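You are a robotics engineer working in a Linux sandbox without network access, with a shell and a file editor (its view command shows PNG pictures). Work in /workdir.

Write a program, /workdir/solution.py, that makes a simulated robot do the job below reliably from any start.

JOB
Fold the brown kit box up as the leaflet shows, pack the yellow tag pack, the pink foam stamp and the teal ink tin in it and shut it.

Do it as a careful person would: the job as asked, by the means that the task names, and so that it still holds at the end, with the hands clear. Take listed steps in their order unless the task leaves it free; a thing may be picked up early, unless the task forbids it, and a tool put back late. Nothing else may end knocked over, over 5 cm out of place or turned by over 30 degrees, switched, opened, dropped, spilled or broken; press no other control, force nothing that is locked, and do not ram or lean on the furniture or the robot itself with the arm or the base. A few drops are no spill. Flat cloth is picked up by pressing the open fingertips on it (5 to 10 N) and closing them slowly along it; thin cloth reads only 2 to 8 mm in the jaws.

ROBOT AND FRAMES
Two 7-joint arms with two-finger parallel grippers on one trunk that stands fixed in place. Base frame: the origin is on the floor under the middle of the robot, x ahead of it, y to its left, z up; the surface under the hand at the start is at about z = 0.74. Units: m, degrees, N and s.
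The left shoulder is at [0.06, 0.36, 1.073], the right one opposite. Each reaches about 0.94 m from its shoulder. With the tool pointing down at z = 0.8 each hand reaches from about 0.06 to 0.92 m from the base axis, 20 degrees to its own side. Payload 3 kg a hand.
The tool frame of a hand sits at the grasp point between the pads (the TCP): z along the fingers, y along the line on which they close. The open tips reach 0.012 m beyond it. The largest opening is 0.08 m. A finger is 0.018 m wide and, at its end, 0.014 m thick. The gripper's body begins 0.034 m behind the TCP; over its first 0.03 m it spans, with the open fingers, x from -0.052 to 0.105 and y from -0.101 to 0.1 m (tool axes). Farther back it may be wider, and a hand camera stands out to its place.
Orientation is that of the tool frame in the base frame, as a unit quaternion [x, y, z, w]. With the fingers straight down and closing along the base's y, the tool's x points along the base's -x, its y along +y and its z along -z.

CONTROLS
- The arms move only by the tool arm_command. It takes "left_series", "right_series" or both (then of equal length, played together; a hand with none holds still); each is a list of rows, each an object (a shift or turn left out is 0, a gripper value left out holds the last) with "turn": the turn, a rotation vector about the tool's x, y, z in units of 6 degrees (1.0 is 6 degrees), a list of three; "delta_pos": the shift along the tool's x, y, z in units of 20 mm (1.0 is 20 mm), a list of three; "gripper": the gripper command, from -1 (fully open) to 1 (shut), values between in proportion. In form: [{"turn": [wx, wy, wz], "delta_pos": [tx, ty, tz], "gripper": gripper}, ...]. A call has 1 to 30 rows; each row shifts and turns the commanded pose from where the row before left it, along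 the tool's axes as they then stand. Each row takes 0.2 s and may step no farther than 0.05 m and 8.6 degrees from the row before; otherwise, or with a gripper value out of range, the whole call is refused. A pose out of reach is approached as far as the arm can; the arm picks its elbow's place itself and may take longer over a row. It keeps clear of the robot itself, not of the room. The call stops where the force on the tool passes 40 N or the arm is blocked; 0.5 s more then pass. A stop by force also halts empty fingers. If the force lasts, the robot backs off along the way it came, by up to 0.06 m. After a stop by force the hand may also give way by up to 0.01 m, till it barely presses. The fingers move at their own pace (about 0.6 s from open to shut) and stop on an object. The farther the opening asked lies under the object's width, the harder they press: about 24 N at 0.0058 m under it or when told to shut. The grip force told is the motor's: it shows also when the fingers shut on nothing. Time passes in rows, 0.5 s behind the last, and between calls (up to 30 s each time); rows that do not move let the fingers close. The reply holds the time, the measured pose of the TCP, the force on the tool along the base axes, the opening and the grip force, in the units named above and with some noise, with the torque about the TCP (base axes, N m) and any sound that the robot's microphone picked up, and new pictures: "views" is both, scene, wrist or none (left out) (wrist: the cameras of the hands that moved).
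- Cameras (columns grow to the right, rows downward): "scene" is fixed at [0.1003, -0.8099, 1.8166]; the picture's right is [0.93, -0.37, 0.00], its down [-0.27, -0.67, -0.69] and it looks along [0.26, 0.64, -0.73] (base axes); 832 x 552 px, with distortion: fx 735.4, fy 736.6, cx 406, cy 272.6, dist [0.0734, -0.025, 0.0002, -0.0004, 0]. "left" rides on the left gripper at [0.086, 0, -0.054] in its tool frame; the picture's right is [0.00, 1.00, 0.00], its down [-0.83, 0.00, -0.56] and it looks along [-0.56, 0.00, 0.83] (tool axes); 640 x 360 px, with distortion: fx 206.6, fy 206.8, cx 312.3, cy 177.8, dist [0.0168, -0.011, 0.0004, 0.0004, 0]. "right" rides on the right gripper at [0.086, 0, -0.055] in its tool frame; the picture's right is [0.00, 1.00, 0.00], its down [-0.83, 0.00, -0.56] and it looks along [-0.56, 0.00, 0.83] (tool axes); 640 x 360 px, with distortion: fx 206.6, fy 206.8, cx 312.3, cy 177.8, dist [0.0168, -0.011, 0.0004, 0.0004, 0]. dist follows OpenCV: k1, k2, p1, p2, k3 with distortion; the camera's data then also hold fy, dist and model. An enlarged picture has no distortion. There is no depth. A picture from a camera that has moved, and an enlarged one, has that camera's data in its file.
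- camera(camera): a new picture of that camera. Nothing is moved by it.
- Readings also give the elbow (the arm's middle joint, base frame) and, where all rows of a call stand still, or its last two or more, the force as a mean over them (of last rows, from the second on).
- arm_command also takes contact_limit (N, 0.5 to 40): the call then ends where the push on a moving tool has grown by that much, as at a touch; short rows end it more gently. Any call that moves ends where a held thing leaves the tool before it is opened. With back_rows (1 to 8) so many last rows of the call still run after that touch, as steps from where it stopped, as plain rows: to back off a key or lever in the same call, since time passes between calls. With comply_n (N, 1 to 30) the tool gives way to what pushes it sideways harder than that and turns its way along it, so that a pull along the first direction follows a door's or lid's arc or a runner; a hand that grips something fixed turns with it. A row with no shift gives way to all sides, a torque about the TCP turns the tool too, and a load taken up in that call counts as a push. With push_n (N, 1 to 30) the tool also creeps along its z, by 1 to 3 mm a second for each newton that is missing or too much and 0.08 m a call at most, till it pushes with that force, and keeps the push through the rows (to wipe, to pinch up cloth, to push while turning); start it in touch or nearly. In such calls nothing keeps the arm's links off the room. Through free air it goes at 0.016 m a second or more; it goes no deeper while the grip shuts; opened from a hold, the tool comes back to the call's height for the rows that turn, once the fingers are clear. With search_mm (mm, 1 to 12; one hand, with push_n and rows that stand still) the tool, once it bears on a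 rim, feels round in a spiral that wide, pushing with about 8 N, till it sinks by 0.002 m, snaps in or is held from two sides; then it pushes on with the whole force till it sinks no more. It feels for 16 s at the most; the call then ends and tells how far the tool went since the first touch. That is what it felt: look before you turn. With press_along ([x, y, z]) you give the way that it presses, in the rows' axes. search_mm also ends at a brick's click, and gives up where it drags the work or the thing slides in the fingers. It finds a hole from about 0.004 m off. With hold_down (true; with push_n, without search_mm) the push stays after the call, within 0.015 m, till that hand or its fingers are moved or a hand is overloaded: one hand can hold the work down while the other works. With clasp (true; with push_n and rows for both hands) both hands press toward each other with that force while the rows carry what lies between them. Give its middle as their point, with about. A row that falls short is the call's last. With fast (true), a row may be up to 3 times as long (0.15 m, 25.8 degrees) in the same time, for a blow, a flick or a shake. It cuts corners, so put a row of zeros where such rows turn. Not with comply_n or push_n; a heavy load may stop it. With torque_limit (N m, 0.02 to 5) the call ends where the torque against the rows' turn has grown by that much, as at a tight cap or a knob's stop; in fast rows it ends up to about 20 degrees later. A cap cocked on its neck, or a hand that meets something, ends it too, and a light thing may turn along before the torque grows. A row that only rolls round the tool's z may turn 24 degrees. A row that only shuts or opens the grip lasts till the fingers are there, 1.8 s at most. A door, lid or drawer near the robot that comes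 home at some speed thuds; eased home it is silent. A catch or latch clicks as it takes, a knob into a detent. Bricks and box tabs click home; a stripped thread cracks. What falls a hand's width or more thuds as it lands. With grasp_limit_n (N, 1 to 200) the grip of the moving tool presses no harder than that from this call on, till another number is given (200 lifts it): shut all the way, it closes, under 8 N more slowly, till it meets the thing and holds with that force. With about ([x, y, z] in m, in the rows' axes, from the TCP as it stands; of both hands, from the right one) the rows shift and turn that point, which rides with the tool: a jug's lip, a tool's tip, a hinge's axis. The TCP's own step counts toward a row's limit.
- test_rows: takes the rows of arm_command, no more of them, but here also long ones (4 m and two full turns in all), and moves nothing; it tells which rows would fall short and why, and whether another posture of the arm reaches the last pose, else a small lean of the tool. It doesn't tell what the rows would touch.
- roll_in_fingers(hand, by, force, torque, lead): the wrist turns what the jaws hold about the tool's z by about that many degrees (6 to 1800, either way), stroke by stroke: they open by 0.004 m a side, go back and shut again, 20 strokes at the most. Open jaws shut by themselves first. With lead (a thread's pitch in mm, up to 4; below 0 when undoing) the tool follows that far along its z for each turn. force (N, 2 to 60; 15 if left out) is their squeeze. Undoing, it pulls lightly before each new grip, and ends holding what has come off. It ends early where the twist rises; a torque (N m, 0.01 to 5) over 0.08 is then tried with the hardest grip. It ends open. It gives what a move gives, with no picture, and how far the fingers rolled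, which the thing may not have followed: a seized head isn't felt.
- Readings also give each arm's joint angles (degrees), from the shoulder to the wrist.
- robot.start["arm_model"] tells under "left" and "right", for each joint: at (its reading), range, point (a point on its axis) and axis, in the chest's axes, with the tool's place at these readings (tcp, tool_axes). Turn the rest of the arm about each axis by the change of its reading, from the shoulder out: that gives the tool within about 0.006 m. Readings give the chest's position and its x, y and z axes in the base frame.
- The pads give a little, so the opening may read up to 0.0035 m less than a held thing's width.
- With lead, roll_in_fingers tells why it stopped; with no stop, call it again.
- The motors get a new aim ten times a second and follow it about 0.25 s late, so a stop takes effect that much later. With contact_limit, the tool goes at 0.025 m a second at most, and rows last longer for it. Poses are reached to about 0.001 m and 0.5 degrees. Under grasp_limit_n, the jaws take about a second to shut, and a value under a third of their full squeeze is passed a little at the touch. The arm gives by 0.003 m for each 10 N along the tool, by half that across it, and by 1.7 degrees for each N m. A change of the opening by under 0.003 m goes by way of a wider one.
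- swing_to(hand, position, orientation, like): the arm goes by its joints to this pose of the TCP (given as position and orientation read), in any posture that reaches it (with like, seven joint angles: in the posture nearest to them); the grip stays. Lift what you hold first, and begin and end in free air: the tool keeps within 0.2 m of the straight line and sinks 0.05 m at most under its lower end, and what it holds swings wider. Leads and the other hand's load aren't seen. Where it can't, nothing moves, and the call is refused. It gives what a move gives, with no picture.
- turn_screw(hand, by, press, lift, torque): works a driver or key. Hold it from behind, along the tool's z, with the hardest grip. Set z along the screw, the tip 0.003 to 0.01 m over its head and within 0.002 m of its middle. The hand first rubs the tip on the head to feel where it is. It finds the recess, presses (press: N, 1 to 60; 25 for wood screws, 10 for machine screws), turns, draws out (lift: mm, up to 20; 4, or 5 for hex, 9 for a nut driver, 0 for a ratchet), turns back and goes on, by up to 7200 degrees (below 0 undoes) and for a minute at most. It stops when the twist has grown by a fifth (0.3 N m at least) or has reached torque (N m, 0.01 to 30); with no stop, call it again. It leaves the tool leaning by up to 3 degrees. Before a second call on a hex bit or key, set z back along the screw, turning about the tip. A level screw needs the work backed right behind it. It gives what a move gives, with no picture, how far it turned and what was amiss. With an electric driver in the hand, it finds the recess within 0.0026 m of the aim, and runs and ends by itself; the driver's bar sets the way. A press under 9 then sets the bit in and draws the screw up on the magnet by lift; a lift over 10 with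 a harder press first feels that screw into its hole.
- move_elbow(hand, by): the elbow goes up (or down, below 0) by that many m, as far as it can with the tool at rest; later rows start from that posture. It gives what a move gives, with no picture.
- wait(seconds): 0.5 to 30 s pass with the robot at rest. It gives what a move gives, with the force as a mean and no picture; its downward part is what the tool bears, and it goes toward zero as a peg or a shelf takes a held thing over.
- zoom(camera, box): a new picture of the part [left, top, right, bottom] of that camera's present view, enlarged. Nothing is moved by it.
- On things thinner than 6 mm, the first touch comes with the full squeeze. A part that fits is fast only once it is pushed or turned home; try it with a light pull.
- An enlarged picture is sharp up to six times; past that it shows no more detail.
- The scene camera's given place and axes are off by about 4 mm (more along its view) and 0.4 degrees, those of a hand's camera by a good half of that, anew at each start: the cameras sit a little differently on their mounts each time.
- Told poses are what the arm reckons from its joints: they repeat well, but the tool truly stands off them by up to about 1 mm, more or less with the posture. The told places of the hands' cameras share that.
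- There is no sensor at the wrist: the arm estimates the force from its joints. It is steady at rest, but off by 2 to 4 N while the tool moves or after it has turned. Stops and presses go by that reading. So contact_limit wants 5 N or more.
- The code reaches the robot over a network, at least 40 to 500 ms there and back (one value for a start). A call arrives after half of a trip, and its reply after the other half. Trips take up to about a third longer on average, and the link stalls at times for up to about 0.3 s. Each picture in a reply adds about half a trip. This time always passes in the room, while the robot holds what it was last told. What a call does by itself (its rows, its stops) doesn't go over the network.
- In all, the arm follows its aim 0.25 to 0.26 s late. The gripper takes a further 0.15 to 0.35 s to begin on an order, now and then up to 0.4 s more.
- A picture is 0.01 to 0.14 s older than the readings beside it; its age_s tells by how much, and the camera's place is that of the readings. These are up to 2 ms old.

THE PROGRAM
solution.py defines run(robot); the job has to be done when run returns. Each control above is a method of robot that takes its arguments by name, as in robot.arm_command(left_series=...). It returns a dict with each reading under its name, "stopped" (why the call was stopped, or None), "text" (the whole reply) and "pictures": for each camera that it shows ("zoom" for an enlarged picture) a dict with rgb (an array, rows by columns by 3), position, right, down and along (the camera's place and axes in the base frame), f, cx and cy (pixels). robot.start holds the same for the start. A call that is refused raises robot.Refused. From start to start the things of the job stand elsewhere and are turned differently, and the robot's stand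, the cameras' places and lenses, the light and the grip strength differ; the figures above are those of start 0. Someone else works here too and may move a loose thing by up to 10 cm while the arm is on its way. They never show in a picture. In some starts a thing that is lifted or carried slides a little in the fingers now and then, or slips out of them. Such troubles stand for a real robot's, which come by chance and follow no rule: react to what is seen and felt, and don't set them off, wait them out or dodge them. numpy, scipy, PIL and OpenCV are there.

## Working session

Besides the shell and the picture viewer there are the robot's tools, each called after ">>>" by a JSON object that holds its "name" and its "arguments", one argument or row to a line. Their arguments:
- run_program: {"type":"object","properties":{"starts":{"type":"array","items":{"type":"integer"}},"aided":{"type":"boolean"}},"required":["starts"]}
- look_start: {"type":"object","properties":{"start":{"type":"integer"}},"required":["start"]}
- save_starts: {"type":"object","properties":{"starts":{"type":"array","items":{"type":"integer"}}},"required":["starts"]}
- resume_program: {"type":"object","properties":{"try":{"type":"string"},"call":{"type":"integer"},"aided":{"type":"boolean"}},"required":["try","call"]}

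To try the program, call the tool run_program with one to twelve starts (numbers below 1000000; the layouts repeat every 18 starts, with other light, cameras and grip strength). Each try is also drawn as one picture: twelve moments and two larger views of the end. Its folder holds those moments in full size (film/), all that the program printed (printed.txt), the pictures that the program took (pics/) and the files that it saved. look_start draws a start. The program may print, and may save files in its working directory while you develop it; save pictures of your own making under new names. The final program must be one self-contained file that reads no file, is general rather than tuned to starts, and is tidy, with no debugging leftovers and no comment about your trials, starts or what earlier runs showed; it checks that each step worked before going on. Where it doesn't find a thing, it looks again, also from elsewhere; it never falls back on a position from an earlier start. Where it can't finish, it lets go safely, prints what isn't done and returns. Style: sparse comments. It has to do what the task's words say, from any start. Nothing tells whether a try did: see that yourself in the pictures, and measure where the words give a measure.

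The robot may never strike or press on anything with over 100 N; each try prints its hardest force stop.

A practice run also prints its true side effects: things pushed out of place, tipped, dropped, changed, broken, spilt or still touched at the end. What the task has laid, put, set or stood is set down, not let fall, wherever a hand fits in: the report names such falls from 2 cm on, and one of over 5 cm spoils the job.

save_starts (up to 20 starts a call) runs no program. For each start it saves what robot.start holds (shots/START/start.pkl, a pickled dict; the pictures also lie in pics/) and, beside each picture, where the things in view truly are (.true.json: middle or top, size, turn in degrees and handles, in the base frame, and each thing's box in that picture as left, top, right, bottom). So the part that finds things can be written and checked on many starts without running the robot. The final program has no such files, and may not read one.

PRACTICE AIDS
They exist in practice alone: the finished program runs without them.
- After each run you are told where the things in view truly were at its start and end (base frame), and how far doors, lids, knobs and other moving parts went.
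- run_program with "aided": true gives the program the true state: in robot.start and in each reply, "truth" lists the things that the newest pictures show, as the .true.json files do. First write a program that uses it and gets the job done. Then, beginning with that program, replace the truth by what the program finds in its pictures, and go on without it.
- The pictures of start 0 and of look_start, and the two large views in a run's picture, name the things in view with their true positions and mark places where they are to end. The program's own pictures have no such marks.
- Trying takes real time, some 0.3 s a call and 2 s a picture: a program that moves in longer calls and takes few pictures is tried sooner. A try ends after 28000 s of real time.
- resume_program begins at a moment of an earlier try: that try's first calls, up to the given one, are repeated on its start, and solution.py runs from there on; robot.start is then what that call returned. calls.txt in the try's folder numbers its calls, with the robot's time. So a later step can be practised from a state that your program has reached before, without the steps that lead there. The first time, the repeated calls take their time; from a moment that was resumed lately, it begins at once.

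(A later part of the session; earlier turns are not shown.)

```bash
cd /workdir/dev; cat d_pack.py
```

```text
# ---------------------------------------------------------------- packing

Item = namedtuple("Item", "colour half corner height symmetry slot")
ITEMS = {"yellow tag pack": Item("yellow", (0.024, 0.0425), 0, 0.018, 180, (0.034, -0.003)),
         "pink foam stamp": Item("pink", (0.0225, 0.0225), 0, 0.020, 90, (-0.034, -0.032)),
         "teal ink tin": Item("teal", (0.024, 0.024), 0.024, 0.021, 10, (-0.034, 0.026))}
Prism = namedtuple("Prism", "centre yaw half top corner")


def grid(xs, ys, z):
    return [(x, y, z) for x in xs for y in ys]


def underside(width):
    """Points on the hand's lower faces, in tool axes from the middle of its tips."""
    points = grid((-.02, .02), np.linspace(-.101, .101, 11), -.046) + grid((-.052, -.036), (-.016, .016), -.050)
    points += grid((.085, .1, .113), (-.022, .022), -.058)
    for side in (1, -1):
        for out, z in ((0, 0), (FINGER, 0), (FINGER, -.018), (.02, -.033)):
            points += grid((-HALF_FINGER, 0, HALF_FINGER), (side * (width / 2 + out),), z)
    return np.array(points)


def outline_distance(points, half, corner):
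    """Signed distance from a rectangle with round corners."""
    q = np.abs(points) - half + corner
    return np.linalg.norm(np.maximum(q, 0), axis=-1) + np.minimum(q.max(-1), 0) - corner


def clearance(points, prism):
    flat = outline_distance(((points - prism.centre) @ rot(EZ, prism.yaw))[:, :2], prism.half, prism.corner)
    rise = points[:, 2] - prism.top
    return (np.hypot(np.maximum(flat, 0), np.maximum(rise, 0)) + np.minimum(np.maximum(flat, rise), 0)).min()


def in_lane(pose):
    """Along the middle of the board the hand can travel and turn clear of the leaflet."""
    return moved(pose, dx=np.clip(pose.tip[0], 0, 0.034) - pose.tip[0])


class Packer:
    """The left hand moves the items."""

    def __init__(self, rig, eyes):
        self.rig, self.eyes, self.go = rig, eyes, rig.go
        self.set_down = set()

    def prism(self, name):
        centre, yaw = self.eyes.items[name]
        item, rig = ITEMS[name], self.rig
        return Prism(rig.axes.T @ (centre - rig.origin), yaw - heading(rig.axes), item.half, centre[2] - BOARD_Z + item.height, item.corner)

    def inside(self, name):
        return self.eyes.angle["front wall"] > 70 and (abs(self.prism(name).centre[:2]) < (SIDE_X, EAR_Y)).all()

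    def solids(self, name):
        """What the hand has to keep clear of: the other items, the leaflet, the box's walls and its lid."""
        rig, (edge, axes) = self.rig, self.eyes.board
        solids = [self.prism(other) for other in self.eyes.items if other != name]
        leaflet = edge + axes @ (self.eyes.leaflet + 0.105, -0.02, 0)
        solids.append(Prism(rig.axes.T @ (leaflet - rig.origin), heading(rig.axes.T @ axes), (0.09, 0.22), 0.3, 0))
        if self.eyes.angle["front wall"] > 70:
            solids += [Prism(side * SIDE_X * EX, 0, (0.002, 0.084), 0.056, 0) for side in (1, -1)]
            solids += [Prism(side * EAR_Y * EY, 0, (0.094, 0.005), 0.056, 0) for side in (1, -1)]
            solids.append(Prism(-0.21 * EY, 0, (0.13, 0.09), 0.2, 0))
        return solids

    def stretch(self, pose):
        """How much farther the wrist could go from the shoulder."""
        p, R = self.rig.to_base(pose)
        x, y, z = (p - LEFT_SHOULDER) @ R
        return 0.712 - np.hypot(np.hypot(x, y) - 0.088, z - 0.21)

    def plan_grasp(self, name):
        """The grasp that leaves most room, also to the wall beside the table; the hand leans only to reach far."""
        rig, target, solids = self.rig, self.prism(name), self.solids(name)
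        wall = max(0.53, self.eyes.items[name][0][1] + 0.11)
        azimuths = (target.yaw + 15 + np.arange(0, 360, ITEMS[name].symmetry)) % 360 - 15
        leans = (0, 8, 15, 22) if self.stretch(touch(target.centre, facing(90))) < 0.01 else (0,)
        options = []
        for azimuth, lean, tilt, play, height in product(azimuths[azimuths < 215], leans, (0, 4, -4, 8, -8), (0.009, 0.005), (0.006, 0.012)):
            pose = touch(target.centre + height * EZ, facing(azimuth, lean) @ rot(EX, tilt), 2 * (target.half[0] + play))
            points = underside(pose.width) @ pose.R.T + pose.tip
            room = min(wall - (points @ rig.axes[1] + rig.origin[1]).max(), points[:, 2].min() - max(target.centre[2], 0) + 0.003,
                       self.stretch(pose), *(clearance(points, solid) for solid in solids))
            cost = 0.4 * height - 0.5 * play + 3e-4 * abs(tilt) + 0.002 * (lean > 0) + 1e-4 * lean + 1e-5 * abs(azimuth - 100)
            options.append((min(room, 0.006) - cost, room, pose))
        print("plan", name, "room %.0f az %.0f" % ((best := max(options, key=lambda option: option[0]))[1] * 1000, heading(best[2].R)), best[2].tip.round(3), np.degrees(np.arcsin(best[2].R[2, :2])).round())  #D
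        return max(options, key=lambda option: option[0])[2]

    def withdraw(self):
        """Up, and to the middle of the board."""
        now = self.rig.aimed("left")
        raised = above(now, max(0, 0.08 - now.tip[2]))
        self.go(left=raised, step=0.02)
        self.go(left=in_lane(raised), step=0.03)

    def travel(self, pose):
        self.withdraw()
        self.go(left=[in_lane(pose), pose], step=0.03)

    def hover(self, pose):
        """Go there with the empty hand, by the joints, so that the elbow stays off the wall."""
        self.withdraw()
        self.go(left=above(self.rig.aimed("left"), max(0, 0.13 - self.rig.aimed("left").tip[2]))._replace(width=pose.width))
        with suppress(Hitch):
            self.rig.swing("left", above(in_lane(pose), 0.03))
        self.go(left=[in_lane(pose), pose], hold=1)

    def look_again(self, name):
        """How far the item lies from where it was thought to."""
        before = self.prism(name)
        if name not in self.eyes.find_items(self.eyes.look("left")):
            raise Hitch(f"the {name} is no longer there")
        now, turn = self.prism(name), ITEMS[name].symmetry
        print("again", item_error(self.eyes, name), ((now.centre - before.centre) * 1000).round())  #D
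        return (now.centre - before.centre)[:2], abs((now.yaw - before.yaw + turn / 2) % turn - turn / 2)

    def holding(self):
        return 0.04 < self.rig.width("left") < 0.053 and self.rig.reply["left_finger_force"] > 5

    def pick(self, name):
        """Look from above and once more just before the grasp, since the item may be moved meanwhile."""
        for _ in range(5):
            self.hover(above(self.plan_grasp(name), 0.1))
            self.rig.settle("left")
            shift, turn = self.look_again(name)
            if np.linalg.norm(shift) > 0.015 or turn > 15:
                continue
            grasp = self.plan_grasp(name)
            self.go(left=[above(grasp, 0.1), above(grasp, 0.056 if self.inside(name) else 0.025)], hold=2)
            shift, turn = self.look_again(name)
            if np.linalg.norm(shift) < 0.007 and turn < 10:
                break
        else:
            raise Hitch(f"the {name} does not lie still")
        self.set_down.discard(name)
        self.go(left=grasp, step=0.005, contact_limit=12)
        self.go(left=moved(grasp, width=0.0), hold=3)
        if not self.holding():
            raise Hitch(f"the {name} is not in the fingers")
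        return grasp

    def put(self, name, place):
        self.travel(above(place, 0.08 - place.tip[2]))
        if not self.holding():
            raise Hitch(f"the {name} has slipped")
        self.go(left=above(place, 0.008), step=0.005, contact_limit=10)
        self.go(left=place, step=0.004)
        print("low", self.rig.force("left").round())  #D
        self.go(left=moved(place, width=2 * ITEMS[name].half[0] + 0.007), hold=3)
        self.go(left=above(place, 0.08), step=0.02)

    def free_spot(self, name, R):
        start = self.prism(name).centre
        others = [self.prism(other) for other in self.eyes.items if other != name]
        shape = np.r_[underside(0.064) @ R.T + 0.006 * EZ, grid((-.024, .024), (-.043, 0, .043), 0)]
        spots = np.array(grid(np.arange(-0.11, 0.08, 0.02), np.arange(0.27, 0.36, 0.02), 0))
        spots = [spot for spot in spots if (self.rig.origin + self.rig.axes @ spot)[0] > 0.42]
        return max(spots, key=lambda spot: min(0.02, *(clearance(shape + spot, o) for o in others)) - 0.02 * np.linalg.norm(spot - start))

    def move(self, name, slot=None):
        """Set the item down in its slot; without one, or when grasped at a slant, on a free spot. If that fails, put it back."""
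        grasp = self.pick(name)._replace(width=None)
        lean = -np.degrees(np.arcsin(grasp.R[2, 0]))
        place = np.r_[slot, 2 * HALF] if slot and lean < 4 else self.free_spot(name, facing(90, lean))
        try:
            self.put(name, touch(place + (grasp.tip[2] - self.prism(name).centre[2] + 0.001) * EZ, facing(90, lean)))
        except Hitch:
            if self.holding():
                self.put(name, grasp)
            raise
        self.set_down.add(name)

    def in_the_way(self, name):
        """Whether the item lies where the blank will be pushed."""
        edge = np.array(grid(np.linspace(-0.18, 0.092, 40), (0.16, 0.18, 0.199), 0))
        return clearance(edge, self.prism(name)) < 0.005

    def packed(self, name):
        return name in self.set_down and np.linalg.norm(self.prism(name).centre[:2] - ITEMS[name].slot) < 0.012
```

```bash
cd /workdir/dev; cat f_eyes.py
```

```text
# ---------------------------------------------------------------- seeing

PRINT = len(PANELS) + 1                     # label of the print on the lid's outside


def draw_blank():
    """The flat blank as a picture of panel numbers, 1 mm a pixel."""
    labels = np.zeros((700, 320), np.uint8)
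    for label, part in enumerate(PANELS.values(), 1):
        cv2.fillPoly(labels, [np.int32((part.outline * 1000 + (160, 350)) * 16)], label, shift=4)
    return labels


def edge_points(outline, spacing=0.005):
    """Points along an outline and their outward normals."""
    points, normals = [], []
    turn = np.sign(cv2.contourArea(np.float32(outline), True))
    for a, b in zip(outline, np.roll(outline, -1, 0)):
        count = int(np.linalg.norm(b - a) / spacing)
        for i in range(count):
            points.append(a + (b - a) * (i + 0.5) / count)
            normals.append(turn * np.array([b[1] - a[1], a[0] - b[0]]) / np.linalg.norm(b - a))
    return np.pad(points, ((0, 0), (0, 1))), np.pad(normals, ((0, 0), (0, 1)))


BLANK = draw_blank()
EDGES = [edge_points(part.outline) for part in PANELS.values()]


def fold_up(state):
    """Where each panel's mid-plane lies in the base frame; state: x, y, yaw and the hinge angles."""
    frames = {"base": (rot(EZ, state[2]), np.array([state[0], state[1], BOARD_Z + HALF]))}
    for name, angle in zip(HINGES, state[3:]):
        parent, outward, crease, _ = PANELS[name]
        (R, t), turn = frames[parent], rot((outward[1], -outward[0], 0), angle)
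        frames[name] = R @ turn, t + crease * R @ (outward - turn @ outward)
    return list(frames.values())


def cast(frames, eye, rays):
    """The number of the panel that each ray meets first, or 0."""
    depth, labels = np.full(len(rays), np.inf), np.zeros(len(rays), int)
    for label, (name, (R, t)) in enumerate(zip(PANELS, frames), 1):
        o, d = (eye - t) @ R, rays @ R
        s = -o[2] / np.where(d[:, 2] == 0, 1e-9, d[:, 2])
        x, y = 1000 * (o[0] + s * d[:, 0]), 1000 * (o[1] + s * d[:, 1])
        hit = (s > 0) & (s < depth) & (BLANK[np.clip(y + 350.5, 0, 699).astype(int), np.clip(x + 160.5, 0, 319).astype(int)] == label)
        depth[hit], labels[hit] = s[hit], label
        if name == "lid" and o[2] < 0:
            labels[hit & (abs(x) < 78) & (abs(y + 211) < 67)] = PRINT
    return labels


class View:
    """A hand camera's picture without its distortion. `mounts` correct the cameras' told places and turns."""

    def __init__(self, picture, hand, width, mounts, origin):
        self.hand, self.mounts = hand, mounts
        self.told = np.array(picture["position"]), np.array([picture[axis] for axis in ("right", "down", "along")]).T
        self.focal, self.centre = np.array([picture["f"], picture.get("fy", picture["f"])]), np.array([picture["cx"], picture["cy"]])
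        K = np.r_[np.c_[np.diag(self.focal), self.centre], [EZ]]
        self.rgb = cv2.GaussianBlur(cv2.undistort(np.float32(picture["rgb"]), K, np.array(picture["dist"])), (0, 0), 0.7)
        self.free = self.clear_of_fingers(width)
        logs = np.log(self.rgb + 4) - self.board_colour(origin)
        self.shade = shade = logs[..., 1]
        red, blue = logs[..., 0] - shade, logs[..., 2] - shade
        self.card = np.clip((red - blue - 0.22) / 0.14, 0, 1) * (red > 0.06) * (red < 0.5) * (blue < -0.05) * (red + blue > -0.4)
        self.colour = {"pink": (red > 0.3) & (blue > 0.03), "teal": (red < -0.2) & (shade > -0.1), "yellow": (red + blue < -0.33) & (red > -0.1) & (shade > 0.6),
                       "white": (shade > 0.6) & (red < 0.12), "brown": self.card > 0.5}

    def clear_of_fingers(self, width):
        free = np.zeros(self.rgb.shape[:2], np.uint8)
        free[4:-4, 4:-4] = 1
        for side in (1, -1):
            finger = grid((-.011, .011), side * (width / 2 + np.array([-.002, .016])), .003)
            finger += grid((-.016, .022), side * (width / 2 + np.array([0, .04])), -.05)
            q = (np.array(finger) - (0.086, 0, -0.055 - TIP)) @ np.array([EY, (-0.829, 0, -0.559), (-0.559, 0, 0.829)]).T
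            cv2.fillConvexPoly(free, cv2.convexHull(np.int32(q[:, :2] / q[:, 2:] * self.focal + self.centre)), 0)
        return free > 0

    def board_colour(self, origin):
        """The black board takes out the colour cast: it is the least brown of what is dark round the box."""
        spots = self.project(origin + grid(np.arange(-0.12, 0.2, 0.008), np.arange(-0.4, 0.55, 0.008), 0))
        logs = np.log(self.sample(cv2.blur(self.rgb, (7, 7)), spots)[self.sample(self.free, spots) > 0.99] + 4)
        if len(logs) < 50:
            raise Hitch("the board is out of view")
        logs = logs[logs[:, 1] < np.percentile(logs[:, 1], 10) + 0.35]
        brown = logs[:, 0] - logs[:, 2]
        return np.median(logs[brown < np.percentile(brown, 15) + 0.1], 0)

    def camera(self, mount=None):
        mount = self.mounts[self.hand] if mount is None else mount
        return self.told[0] + self.told[1] @ mount[:3], self.told[1] @ rot(mount[3:], 1)

    def project(self, points, mount=None):
        eye, R = self.camera(mount)
        q = (points - eye) @ R
        return q[..., :2] / np.maximum(q[..., 2:], 1e-3) * self.focal + self.centre

    def rays(self, pixels):
        eye, R = self.camera()
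        return eye, np.c_[(pixels - self.centre) / self.focal, np.ones(len(pixels))] @ R.T

    def sample(self, image, pixels):
        return cv2.remap(np.float32(image), np.float32(pixels).reshape(len(pixels), -1, 2), None, cv2.INTER_LINEAR).reshape(*pixels.shape[:-1], *image.shape[2:])

    def focus(self, state, margin):
        """Choose the pixels round the box that `misfit` compares."""
        corners = np.concatenate([np.pad(part.outline, ((0, 0), (0, 1))) @ R.T + t for part, (R, t) in zip(PANELS.values(), fold_up(state))])
        near = np.zeros(self.free.shape, np.uint8)
        around = corners[:, None] + margin * np.r_[np.eye(3), -np.eye(3)[:2]]
        cv2.fillConvexPoly(near, cv2.convexHull(np.int32(self.project(around.reshape(-1, 3)).clip(-3000, 3000))), 1)
        v, u = np.nonzero(near & self.free)
        keep = (v % 3 == 0) & ((u + 2 * v // 3) % 5 == 0)
        self.chosen = self.rays(np.c_[u, v][keep]), self.card[v, u][keep], self.shade[v, u][keep]

    def misfit(self, frames):
        """Counts card where there should be none, the reverse, and uneven light within a panel."""
        rays, card, shade = self.chosen
        labels = cast(frames, *rays)
        face = (labels > 0) & (labels < PRINT)
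        mean = np.bincount(labels, card * shade) / (np.bincount(labels, card) + 1e-6)
        return np.where(face, 1 - card + 0.7 * card * np.minimum(abs(shade - mean[labels]) / 0.4, 1), card).sum()

    def find_steps(self, pixels, normals, reach):
        """How far along each normal the colour changes most, and whether it is a clear step."""
        offsets = np.arange(-reach - 1, reach + 1.1, 0.5)
        line = pixels[:, None] + offsets[:, None] * normals[:, None]
        along = normals[:, None, ::-1] * (1, -1)
        colours = sum(self.sample(self.rgb, line + k * along) for k in (-1.5, 0, 1.5)) / 3
        slope = np.linalg.norm(colours[:, 2:] - colours[:, :-2], axis=2)
        best = (slope * np.exp(-0.5 * (offsets[1:-1] / reach) ** 2))[:, 1:-1].argmax(1) + 1
        a, b, c = (slope[np.arange(len(best)), best + k] for k in (-1, 0, 1))
        peak = (b >= np.maximum(a, c)) & (b > 5)
        return offsets[best + 1] + 0.25 * (a - c) / np.minimum(a - 2 * b + c, -1e-6), peak

    def match_edges(self, frames, reach):
        """Pair the model's edges that stand out in this view with colour steps in the picture."""
        eye, parts = self.camera()[0], []
        for index, ((R, t), (points, normals)) in enumerate(zip(frames, EDGES)):
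            toward = (eye - t) @ R - points
            rim_seen = (toward * normals).sum(1) > 0
            points = points + np.outer(np.sign(toward[:, 2]) * HALF * np.where(rim_seen, -np.clip(1.5 * normals @ R[2], 0, 1), 1), EZ)
            pixels, beside, ahead = (self.project((points + 0.001 * way) @ R.T + t) for way in (0, normals, np.cross(normals, EZ)))
            across = (ahead - pixels)[:, ::-1] * (1, -1)
            across /= np.linalg.norm(across, axis=1, keepdims=True) + 1e-9
            across *= np.sign(((beside - pixels) * across).sum(1, keepdims=True))
            parts.append((np.full(len(points), index), points, pixels, across, np.linalg.norm(ahead - pixels, axis=1)))
        index, points, pixels, across, spacing = map(np.concatenate, zip(*parts))
        inside, outside = (cast(frames, *self.rays(pixels + k * across)) for k in (-3, 4))
        upward = np.array([R[:, 2] for R, _ in frames])
        bent = abs((upward[index] * upward[np.minimum(outside, PRINT - 1) - 1]).sum(1)) < 0.7
        seen = (inside == index + 1) & ((outside == 0) | bent & (outside < PRINT))
        seen &= self.sample(self.free, pixels[:, None] + reach * across[:, None] * [[-1.3], [1.3]]).min(1) > 0.99
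        offset, clear = self.find_steps(pixels, across, reach)
        weight = clear * np.sqrt(np.minimum(spacing, 1)) * np.where(outside == 0, 1, 0.4)
        return [values[seen] for values in (index, points, across, (pixels * across).sum(1) + offset, outside == 0, weight)]

    def edge_errors(self, match, frames, mount=None):
        index, points, across, target = match[:4]
        Rs, ts = map(np.array, zip(*frames))
        return (self.project(np.einsum("nij,nj->ni", Rs[index], points) + ts[index], mount) * across).sum(1) - target

    def match_item(self, item, colour, middle, span, pitch, yaws):
        """The best place for the item's top face on a level grid round `middle`: (score, place, yaw)."""
        steps = np.arange(-round(span / pitch), round(span / pitch) + 1) * pitch
        places = middle + np.dstack([*np.meshgrid(steps, steps), np.zeros((len(steps),) * 2)])
        pixels = self.project(places + item.height * EZ)
        seen, own, white = (self.sample(mask & self.free, pixels) for mask in (True, self.colour[colour], self.colour["white"] & ~self.colour[colour]))
        disc = cv2.getStructuringElement(cv2.MORPH_ELLIPSE, (2 * round(0.022 / pitch) + 1,) * 2)
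        white = np.minimum(white, cv2.morphologyEx(np.float32(own > 0.3), cv2.MORPH_CLOSE, disc))       # labels, not the table
        steps = np.arange(-round(0.058 / pitch), round(0.058 / pitch) + 1) * pitch
        best = (0, middle, 0)
        for yaw in yaws:
            depth = -outline_distance(np.dstack(np.meshgrid(steps, steps)) @ rot(EZ, yaw)[:2, :2], item.half, item.corner)
            face, core, rim = (np.clip(0.5 + (depth - inset) / pitch, 0, 1) for inset in (0, 0.0055, -0.007))
            terms = ((own, 3 * face - rim), (white, 1.3 * face + 0.7 * core), (seen, -face), (own, face))
            *parts, share = (cv2.filter2D(image, -1, np.float32(kernel / face.sum()), borderType=cv2.BORDER_CONSTANT) for image, kernel in terms)
            score = sum(parts) * np.minimum(share / 0.2, 1)
            at = np.unravel_index(score.argmax(), score.shape)
            best = max(best, (score[at], places[at], yaw), key=lambda option: option[0])
        return best

    def find_item(self, item, colour, middle, span):
        yaws = np.arange(0, item.symmetry, 15)
        _, place, yaw = self.match_item(item, colour, middle, span, 0.004, yaws)
        return self.match_item(item, colour, place, 0.08, 0.001, yaw + np.arange(-10, 11, 2) if len(yaws) > 1 else yaws)


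def fit_edges(views, state, spread, mounts=None):
    """Fit the state, and the cameras' mounts if given, to the edges; `spread` tells how far each value may stray.

    Also gives the share of the model's edges that the pictures bear out.
    """
    mounts = mounts or {}
    start = np.r_[state, np.zeros(6 * len(mounts))]
    scale = np.r_[spread, (0.0018, 0.0018, 0.003, 0.2, 0.2, 0.15) * len(mounts)]

    def unpack(step):
        values = start + step * scale
        return values[:len(state)], dict(zip(mounts, values[len(state):].reshape(-1, 6)))

    def errors(step):
        state, tried = unpack(step)
        frames = fold_up(state)
        return np.concatenate([view.edge_errors(match, frames, tried.get(view.hand)) for view, match in zip(views, matches)])
    step = np.zeros(len(start))
    for reach in (6, 4, 3):
        matches = [view.match_edges(fold_up(unpack(step)[0]), reach) for view in views]
        outer, weight = (np.concatenate([match[k] for match in matches]) for k in (4, 5))
        step = least_squares(lambda step: np.r_[weight * np.arctan(errors(step)) / 1.5, step], step, method="lm", max_nfev=10 * len(step)).x
        mounts.update(unpack(step)[1])
    DBG[:] = matches  #D
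    return unpack(step)[0], (outer & (weight > 0) & (abs(errors(step)) < 1.5)).sum() / max(outer.sum(), 60)
DBG = []  #D


def with_angles(state, angles):
    return np.r_[state[:3], [angles.get(hinge, now) for hinge, now in zip(HINGES, state[3:])]]


def fit_regions(views, state, outcomes, span):
    """Coarse fit: try each outcome, slide the box about and run the hinges that may have moved through their range."""
    def cost(state):
        frames = fold_up(state)
        return sum(view.misfit(frames) for view in views)

    def slide(state, stride):
        least = cost(state)
        while stride > 0.0015:
            tries = [state + np.pad(sign * stride * way, (0, len(HINGES))) for way in np.diag([1, 1, 250]) for sign in (1, -1)]
            costs = [cost(tried) for tried in tries]
            if min(costs) < least:
                state, least = tries[np.argmin(costs)], min(costs)
            else:
                stride /= 2
        return state
    for view in views:
        view.focus(state, 0.08 + span)
    shifts = np.arange(-round(span / 0.05), round(span / 0.05) + 1) * 0.05
    starts = [with_angles(state, outcome) + np.pad((dx, dy), (0, len(state) - 2)) for outcome in [{}, *outcomes] for dx in shifts for dy in shifts]
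    state = min((slide(start, 0.008 + span / 8) for start in sorted(starts, key=cost)[:3]), key=cost)
    for hinge in [hinge for hinge in HINGES if any(hinge in outcome for outcome in outcomes)]:
        now = state[3 + HINGES.index(hinge)]
        angles = [now, *range(-24 if "ear" in hinge else 0, 97, 6)]
        state = with_angles(state, {hinge: min(angles, key=lambda a: cost(with_angles(state, {hinge: a})) + min(0.5 * abs(a - now), 15))})
    return slide(state, 0.002)


class Eyes:
    """Keeps track of the box's place (in the rig), its hinge angles, the items and the board."""

    def __init__(self, rig):
        self.rig, self.mounts = rig, {hand: np.zeros(6) for hand in HANDS}
        self.angle, self.fixed, self.items = dict.fromkeys(HINGES, 0.0), {}, {}
        self.board, self.leaflet, self.board_end = None, None, np.inf

    def look(self, *hands, pictures=None):
        pictures = pictures or {hand: self.rig.call("camera", camera=hand)["pictures"][hand] for hand in hands}
        return [View(pictures[hand], hand, self.rig.width(hand), self.mounts, self.rig.origin) for hand in hands]

    def state(self):
        return with_angles(np.r_[self.rig.origin[:2], heading(self.rig.axes), list(self.angle.values())], self.fixed)

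    def adopt(self, state):
        self.rig.origin, self.rig.axes = np.array([state[0], state[1], BOARD_Z]), rot(EZ, state[2])
        self.angle = dict(zip(HINGES, state[3:]))

    def locate(self, views, outcomes=(), spans=(0, 0.15)):
        """Find the box near its last place, else farther off; `outcomes` are the hinge angles that it may have now."""
        outcomes = [{hinge: angle for hinge, angle in outcome.items() if hinge not in self.fixed} for outcome in outcomes]
        spread = [0.05 if hinge in self.fixed else 4 if any(hinge in outcome for outcome in outcomes) else 0.5 for hinge in HINGES]
        for span in spans:
            coarse = fit_regions(views, self.state(), outcomes, span)
            starts = coarse, np.r_[self.state()[:3], coarse[3:]]
            state, support = max((fit_edges(views, start, np.r_[0.01, 0.01, 3, spread]) for start in starts), key=lambda fit: fit[1])
            self.support = support  #D
            if support > 0.5:
                self.adopt(state)
                return True
        return False

    def follow(self, views, angles):
        """Correct the box's place from a close view in which the hinges are held at these angles."""
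        spread = [0.05 if hinge in self.fixed else 3 for hinge in HINGES]
        starts = [with_angles(self.state(), angles) + np.pad((0, dy, turn), (0, len(HINGES))) for dy, turn in product((0, 0.004), (0, 3))]
        state, support = max((fit_edges(views, start, np.r_[0.003, 0.003, 2, spread]) for start in starts), key=lambda fit: fit[1])
        self.support = support  #D
        if support > 0.5:
            self.adopt(state)

    def find_blank(self, views, span):
        """Views of the flat blank with the hands turned different ways also show how the cameras sit on them."""
        self.mounts.update({hand: np.zeros(6) for hand in HANDS})
        state = fit_regions(views, self.state(), [], span)
        state, support = fit_edges(views, state, np.r_[0.01, 0.01, 3, [0.05] * len(HINGES)], self.mounts)
        self.support = support  #D
        if support > 0.7:
            self.adopt(state)
        return support > 0.7

    def find_board(self, views):
        """The board's near edge beside the blank, how far beyond it the leaflet's foot stands, and the board's end behind the items."""
        rig = self.rig

        def border(way, steps, lines):
            """Where it turns light, going this way along each line: the distance and the turn of that border."""
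            found = []
            for view in views:
                spots = steps[:, None, None] * way + lines[:, None] * np.cross(EZ, way)
                pixels = view.project(spots @ rig.axes.T + rig.origin)
                light = view.sample(view.rgb[..., 2], pixels)
                rise = (light[4:] - light[:-4]) * (view.sample(view.free, pixels) > 0.99)[4:] * (light[:-4] > 0)
                least = 0.2 * np.median(view.rgb[view.shade > 0.8])
                found += [(steps[i + 2], line) for line, i, most in zip(lines, rise.argmax(0), rise.max(0)) if most > least]
            if len(found) < 10:
                raise Hitch("the board's edge or the leaflet is not to be seen")
            slope, distance = theilslopes(*np.array(found).T, method="joint")[:2]
            return distance, np.degrees(-np.arctan(slope))
        (edge, turn), (leaflet, _) = (border(way, np.arange(0.148, 0.3, 0.001), np.arange(-0.16, 0.16, 0.01)) for way in (-EX, EX))
        self.board, self.leaflet = (rig.origin - edge * rig.axes[:, 0], rig.axes @ rot(EZ, turn)), leaflet + edge
        with suppress(Hitch):
            self.board_end = border(EY, np.arange(0.3, 0.55, 0.001), np.arange(-0.15, 0.15, 0.01))[0]

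    def ground(self, place):
        """The level under an item: the box's base lies above the board, the table below it."""
        if (abs(self.rig.axes.T @ (place - self.rig.origin))[:2] < (SIDE_X, EAR_Y)).all():
            return 2 * HALF
        x, y, _ = (place - self.board[0]) @ self.board[1]
        return np.interp(max(-x, y - self.board_end), (0, 0.02, 0.028), (0, -0.003, -0.006))

    def find_items(self, views, names=ITEMS):
        """Note where these items are seen; gives their names."""
        seen = set()
        for name in names:
            item = ITEMS[name]
            found = [(*view.find_item(item, item.colour, self.rig.origin + (0, 0.25, 0), 0.45), view) for view in views]
            score, place, yaw, view = max(found, key=lambda option: option[0])
            self.scores = {**getattr(self, "scores", {}), name: score}  #D
            if score > 0.4:
                sight = place + item.height * EZ - view.camera()[0]
                self.items[name] = place + sight * self.ground(place) / sight[2], yaw
                seen.add(name)
        return seen
```

```bash
cd /workdir/dev; cat e_job.py; diff /tmp/dev_054/d_pack.py d_pack.py | head -150
```

```text
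# ---------------------------------------------------------------- the job

OPENED = {"back wall": 42, "lid": 11}       # where the raised lid comes to rest


class Job:
    def __init__(self, robot):
        self.rig = Rig(robot)
        self.eyes = Eyes(self.rig)
        self.fold, self.packer = Folder(self.rig, self.eyes), Packer(self.rig, self.eyes)
        self.views, self.lid_moved = [], False

    def stand_back(self, **views):
        """Lift the hands clear, take them to their viewing poses and set the elbows."""
        rig = self.rig
        try:
            for hand in views:
                rig.ease(hand)
            if (rig.aimed("left").tip[:2] > (0.04, 0.22)).all():
                self.packer.withdraw()
            rig.go(**{hand: above(rig.aimed(hand), max(0, 0.085 - rig.aimed(hand).tip[2])) for hand in views})
            rig.go(hold=1, **views)
        except Hitch as hitch:
            print(f"on the way to a view: {hitch}")
            for hand, view in views.items():
                with suppress(Hitch):
                    rig.go(**{hand: moved(rig.aimed(hand), dz=max(0.01, 0.1 - rig.aimed(hand).tip[2]), width=OPEN)})
                rig.swing(hand, view)
        for hand in views:
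            rig.settle(hand, clear=True)

    def box_views(self, rise=0.0):
        x, up = np.clip(0.53 - self.rig.origin[0], -0.01, 0.07), self.lid_moved
        self.stand_back(left=touch((x, 0.11 + rise / 2, 0.16 + rise), outward("left", 3), OPEN),
                        right=touch((x, -0.2 - 0.1 * up - rise / 2, 0.16 + 0.04 * up + rise), outward("right", 3), OPEN))
        return self.eyes.look(*HANDS)

    def survey(self, *outcomes):
        """Find the box and its hinge angles, if need be from higher up."""
        for rise in (0, 0.05, 0.1):
            try:
                self.views = self.box_views(rise)
            except Hitch as hitch:
                print(f"looking at the box: {hitch}")
                continue
            if self.eyes.locate(self.views, outcomes):
                return
        raise Hitch("the box is not to be seen")

    def seek(self, *names):
        """Look for these items from one place after another."""
        rig, missing = self.rig, set(names)
        for x, y, z, lean in ((0.56, 0.33, 0.18, -22), (0.52, 0.2, 0.16, -8), (0.6, 0.38, 0.12, -15), (0.56, 0.05, 0.18, 0)):
            if missing:
                tip = rig.axes.T @ ((x, y, BOARD_Z + z) - rig.origin)
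                self.stand_back(left=touch(np.minimum(tip, (0.07, 1, 1)), outward("left", lean), OPEN))
                missing -= self.eyes.find_items(self.eyes.look("left"))
        if missing:
            raise Hitch("not to be seen: " + ", ".join(missing))

    def check_item(self, name):
        self.survey(*[OPENED] * self.lid_moved)
        if name not in self.eyes.find_items(self.views[:1]):
            self.seek(name)
        print("item", name, item_error(self.eyes, name), (self.packer.prism(name).centre * 1000).round())  #D

    def loosen(self):
        """Let go of whatever the fingers press on, without dragging it."""
        for hand in HANDS:
            if self.rig.reply[hand + "_finger_force"] > 2 and self.rig.width(hand) > 0.001:
                with suppress(Hitch):
                    self.rig.release(hand, min(OPEN, max(0.03, self.rig.width(hand) + 0.01)))

    def attempt(self, name, act, done, look, tries=3):
        """Act and look until it is done; tells whether it is."""
        for _ in range(tries):
            if done():
                break
            stage(self.rig, name)  #D
            try:
                act()
            except Hitch as hitch:
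                print(f"{name}: {hitch}")
                self.loosen()
            stage(self.rig, name + ">", **AFTER.get(name, {}))  #D
            look()
            log(self.rig, "== " + name + " " + pose_error(self.eyes), None)  #D
        return done()

    def crease(self, name, act, station, least, *outcomes):
        """A folding step at its station: done when these hinges rest beyond their least angles."""
        def act_there():
            station()
            stage(self.rig, name)  #D
            act()
        if not self.attempt(name, act_there, lambda: all(self.eyes.angle[hinge] > angle for hinge, angle in least.items()),
                            lambda: self.survey(*outcomes), 4):
            raise Hitch(f"{name} did not stay up")

    def inset(self):
        edge, axes = self.eyes.board
        return (self.rig.origin - edge) @ axes[:, 0]

    def line(self, inset, y):
        """Where the line this far in from the board's near edge has this y."""
        (x0, y0, _), (s, c) = self.eyes.board[0], sincos(heading(self.eyes.board[1]))
        return x0 + (inset - (y - y0) * s) / c

    def handy_x(self, y, to_leaflet):
        farthest = min(self.line(self.eyes.leaflet - to_leaflet, y + dy) for dy in (-0.2, 0.13))
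        return max(min(0.56, farthest), *(self.line(0.1, y + dy) for dy in (-0.08, 0.08)))

    def station(self, hand, side, x, y, yaw, near=0.01):
        """Each group of steps has a place where the arms reach well and keep clear of each other; gives the way to get there."""
        rig, origin = self.rig, np.array([x, y, BOARD_Z])
        return lambda: self.attempt("carry", lambda: self.fold.carry(hand, side, origin, yaw),
                                    lambda: np.linalg.norm(rig.origin - origin) < near and abs(heading(rig.axes) - yaw) < 4, self.survey)

    def begin(self):
        eyes = self.eyes
        views = eyes.look(*HANDS, pictures=self.rig.robot.start["pictures"])
        if not eyes.find_blank(views, 0.2):
            views = self.box_views(0.15)
            if not eyes.find_blank(views, 0.25):
                raise Hitch("the blank is not to be seen")
        closer = self.box_views()
        if not (eyes.find_blank(views + closer, 0) or eyes.find_blank(closer, 0.15)):
            raise Hitch("the blank is not to be seen")
        log(self.rig, "== begin " + pose_error(eyes), None)  #D
        eyes.find_board(views + closer)
        print("board", ((eyes.board[0] - self.rig.origin) @ self.rig.axes * 1000).round(), round(heading(eyes.board[1]) - heading(self.rig.axes), 1), round(eyes.leaflet, 3), round(eyes.board_end, 3))  #D
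        self.home_y, self.home_yaw = self.rig.origin[1], heading(eyes.board[1])
        self.seek(*set(ITEMS) - eyes.find_items(views + closer))

    def make_room(self):
        for name in ITEMS:
            if not self.attempt("park", lambda: self.packer.move(name), lambda: not self.packer.in_the_way(name), lambda: self.check_item(name), 5):
                raise Hitch(f"the {name} lies in the way")

    def sides(self):
        def station():
            self.attempt("shove", lambda: self.fold.shove(self.inset() - 0.1), lambda: self.inset() < 0.108, self.survey)
        for end, act in (("far", self.fold.far_side), ("near", self.fold.near_side)):
            self.crease(f"{end} side", act, station, {f"{end} side": 70}, {f"{end} side": 85, f"{end} front ear": -12, f"{end} back ear": -12})

    def tray_station(self):
        y = min(self.home_y, -0.04)
        return self.station("right", 1, self.handy_x(y, 0.212), y, max(self.home_yaw, 0))

    def front_ears(self):
        ears = ("far front ear", "near front ear")
        self.crease("front ears", self.fold.front_ears, self.tray_station(), dict.fromkeys(ears, 70), dict.fromkeys(ears, 86))

    def front_wall(self):
        self.crease("front wall", self.fold.front_wall, self.tray_station(), {"front wall": 75, "wall top": 60},
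                    LATCHED, {"front wall": 46, "wall top": 54, "inner wall": 58})
        self.eyes.fixed = LATCHED
        self.eyes.locate(self.views)

    def back_ears(self):
        ears = ("far back ear", "near back ear")
        self.crease("back ears", self.fold.back_ears, self.tray_station(), dict.fromkeys(ears, 75), dict.fromkeys(ears, 90))

    def wings_and_flap(self):
        y = min(self.home_y + 0.1, 0.06)
        station = self.station("left", 1, self.line(0.097, y - 0.2), y, min(self.home_yaw, 0))
        self.crease("far wing", self.fold.far_wing, station, {"far wing": 38}, {"far wing": 54})
        self.crease("near wing", self.fold.near_wing, station, {"near wing": 38}, {"near wing": 54})
        station = self.station("left", -1, self.handy_x(y, 0.182), y, 0, 0.025)
        self.crease("flap", self.fold.start_flap, station, {"flap": 22}, {"flap": 41})
        self.crease("flap crease", self.fold.crease_flap, station, {"flap": 76}, {"flap": 90})

    def back_wall(self):
        def act():
            self.lid_moved = True
            self.fold.back_wall()
        y = max(self.home_y - 0.14, -0.075)
        self.crease("back wall", act, self.station("left", -1, self.handy_x(y, 0.182), y, 3), {"back wall": 25}, OPENED)

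    def pack(self):
        packer = self.packer
        for name in ITEMS:
            self.attempt("pack", lambda: packer.move(name, ITEMS[name].slot), lambda: packer.packed(name), lambda: self.check_item(name), 6)
            if not packer.inside(name):
                raise Hitch(f"the {name} is not in the box")

    def shut(self):
        eyes = self.eyes
        if not self.attempt("shut", self.fold.shut, lambda: eyes.angle["back wall"] + eyes.angle["lid"] > 173,
                            lambda: self.survey(SHUT, OPENED, {"back wall": 70, "lid": 40}), 1):
            raise Hitch("the lid did not stay shut")

    def run(self):
        stages = {"finding the things": self.begin, "making room": self.make_room, "sides up": self.sides, "front ears in": self.front_ears,
                  "front wall up and latched": self.front_wall, "back ears in": self.back_ears, "wings and flap up": self.wings_and_flap,
                  "back wall up": self.back_wall, "packing": self.pack, "shutting the lid": self.shut}
        for index, work in enumerate(stages.values()):
            try:
                work()
            except Hitch as hitch:
                print(f"Giving up: {hitch}. Not done: {', '.join(list(stages)[index:])}.")
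                self.loosen()
                for hand in HANDS:
                    with suppress(Hitch):
                        self.rig.go(**{hand: above(self.rig.aimed(hand), max(0, 0.16 - self.rig.aimed(hand).tip[2]))})
                return
        print("The box is folded, packed and shut.")


def run(robot):
    Job(robot).run()
37a38,42
> def in_lane(pose):
>     """Along the middle of the board the hand can travel and turn clear of the leaflet."""
>     return moved(pose, dx=np.clip(pose.tip[0], 0, 0.034) - pose.tip[0])
> 
> 
48c53
<         return Prism(rig.axes.T @ (centre - rig.origin), yaw - heading(rig.axes), item.half, item.height, item.corner)
---
>         return Prism(rig.axes.T @ (centre - rig.origin), yaw - heading(rig.axes), item.half, centre[2] - BOARD_Z + item.height, item.corner)
64a70,75
>     def stretch(self, pose):
>         """How much farther the wrist could go from the shoulder."""
>         p, R = self.rig.to_base(pose)
>         x, y, z = (p - LEFT_SHOULDER) @ R
>         return 0.712 - np.hypot(np.hypot(x, y) - 0.088, z - 0.21)
> 
66,67c77,78
<         """The grasp that leaves most room, also to the wall beside the table."""
<         rig, target, solids, turn = self.rig, self.prism(name), self.solids(name), ITEMS[name].symmetry
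---
>         """The grasp that leaves most room, also to the wall beside the table; the hand leans only to reach far."""
>         rig, target, solids = self.rig, self.prism(name), self.solids(name)
68a80,81
>         azimuths = (target.yaw + 15 + np.arange(0, 360, ITEMS[name].symmetry)) % 360 - 15
>         leans = (0, 8, 15, 22) if self.stretch(touch(target.centre, facing(90))) < 0.01 else (0,)
70,77c83,90
<         for azimuth in (target.yaw + 120 + np.arange(0, 360, turn)) % 360 - 30:
<             for tilt, play, height in product((0, 4, -4, 8, -8), (0.009, 0.005), (0.006, 0.012)):
<                 pose = touch(target.centre + height * EZ, facing(azimuth) @ rot(EX, tilt), 2 * (target.half[0] + play))
<                 points = underside(pose.width) @ pose.R.T + pose.tip
<                 room = min(wall - (points @ rig.axes[1] + rig.origin[1]).max(), *(clearance(points, solid) for solid in solids))
<                 if -15 <= azimuth <= 215:
<                     options.append((min(room, 0.006) + 0.5 * play - 0.4 * height - 3e-4 * abs(tilt) - 1e-5 * abs(azimuth - 100), room, pose))
<         print("plan", name, "room %.0f az %.0f" % ((best := max(options, key=lambda option: option[0]))[1] * 1000, heading(best[2].R)), best[2].tip.round(3))  #D
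---
>         for azimuth, lean, tilt, play, height in product(azimuths[azimuths < 215], leans, (0, 4, -4, 8, -8), (0.009, 0.005), (0.006, 0.012)):
>             pose = touch(target.centre + height * EZ, facing(azimuth, lean) @ rot(EX, tilt), 2 * (target.half[0] + play))
>             points = underside(pose.width) @ pose.R.T + pose.tip
>             room = min(wall - (points @ rig.axes[1] + rig.origin[1]).max(), points[:, 2].min() - max(target.centre[2], 0) + 0.003,
>                        self.stretch(pose), *(clearance(points, solid) for solid in solids))
>             cost = 0.4 * height - 0.5 * play + 3e-4 * abs(tilt) + 0.002 * (lean > 0) + 1e-4 * lean + 1e-5 * abs(azimuth - 100)
>             options.append((min(room, 0.006) - cost, room, pose))
>         print("plan", name, "room %.0f az %.0f" % ((best := max(options, key=lambda option: option[0]))[1] * 1000, heading(best[2].R)), best[2].tip.round(3), np.degrees(np.arcsin(best[2].R[2, :2])).round())  #D
79a93,111
>     def withdraw(self):
>         """Up, and to the middle of the board."""
>         now = self.rig.aimed("left")
>         raised = above(now, max(0, 0.08 - now.tip[2]))
>         self.go(left=raised, step=0.02)
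>         self.go(left=in_lane(raised), step=0.03)
> 
>     def travel(self, pose):
>         self.withdraw()
>         self.go(left=[in_lane(pose), pose], step=0.03)
> 
>     def hover(self, pose):
>         """Go there with the empty hand, by the joints, so that the elbow stays off the wall."""
>         self.withdraw()
>         self.go(left=above(self.rig.aimed("left"), max(0, 0.13 - self.rig.aimed("left").tip[2]))._replace(width=pose.width))
>         with suppress(Hitch):
>             self.rig.swing("left", above(in_lane(pose), 0.03))
>         self.go(left=[in_lane(pose), pose], hold=1)
> 
87c119
<         return now.centre - before.centre, abs((now.yaw - before.yaw + turn / 2) % turn - turn / 2)
---
>         return (now.centre - before.centre)[:2], abs((now.yaw - before.yaw + turn / 2) % turn - turn / 2)
95c127
<             self.go(left=above(self.plan_grasp(name), 0.1))
---
>             self.hover(above(self.plan_grasp(name), 0.1))
105d136
<             self.go(left=above(grasp, 0.1))
116c147
<         self.go(left=above(place, 0.08 - place.tip[2]), step=0.03)
---
>         self.travel(above(place, 0.08 - place.tip[2]))
125,126c156,165
<     def move(self, name, x, y, floor):
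<         """Set the item down here; if that fails while it is still held, put it back."""
---
>     def free_spot(self, name, R):
>         start = self.prism(name).centre
>         others = [self.prism(other) for other in self.eyes.items if other != name]
>         shape = np.r_[underside(0.064) @ R.T + 0.006 * EZ, grid((-.024, .024), (-.043, 0, .043), 0)]
>         spots = np.array(grid(np.arange(-0.11, 0.08, 0.02), np.arange(0.27, 0.36, 0.02), 0))
>         spots = [spot for spot in spots if (self.rig.origin + self.rig.axes @ spot)[0] > 0.42]
>         return max(spots, key=lambda spot: min(0.02, *(clearance(shape + spot, o) for o in others)) - 0.02 * np.linalg.norm(spot - start))
> 
>     def move(self, name, slot=None):
>         """Set the item down in its slot; without one, or when grasped at a slant, on a free spot. If that fails, put it back."""
128c167,168
<         height = grasp.tip[2] - 2 * HALF * self.inside(name)
---
>         lean = -np.degrees(np.arcsin(grasp.R[2, 0]))
>         place = np.r_[slot, 2 * HALF] if slot and lean < 4 else self.free_spot(name, facing(90, lean))
130,131c170
<             self.go(left=above(grasp, 0.08 - grasp.tip[2]), step=0.02)
<             self.put(name, touch((x, y, floor + height + 0.001), facing(90)))
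---
>             self.put(name, touch(place + (grasp.tip[2] - self.prism(name).centre[2] + 0.001) * EZ, facing(90, lean)))
134d172
<                 self.go(left=above(self.rig.aimed("left"), 0.08 - self.rig.aimed("left").tip[2]), step=0.02)
144,151d181
<     def park(self, name):
<         start = self.prism(name).centre
<         others = [self.prism(other) for other in self.eyes.items if other != name]
<         shape = np.r_[underside(0.064) @ facing(90).T, grid((-.024, .024), (-.043, 0, .043), 0)]
<         spots = np.array(grid(np.arange(-0.13, 0.11, 0.02), np.arange(0.27, 0.38, 0.02), 0))
<         x, y, _ = max(spots, key=lambda spot: min(0.02, *(clearance(shape + spot, o) for o in others)) - 0.02 * np.linalg.norm(spot - start))
<         self.move(name, x, y, 0)
< 
154,156d183
< 
<     def pack(self, name):
<         self.move(name, *ITEMS[name].slot, 2 * HALF)
```

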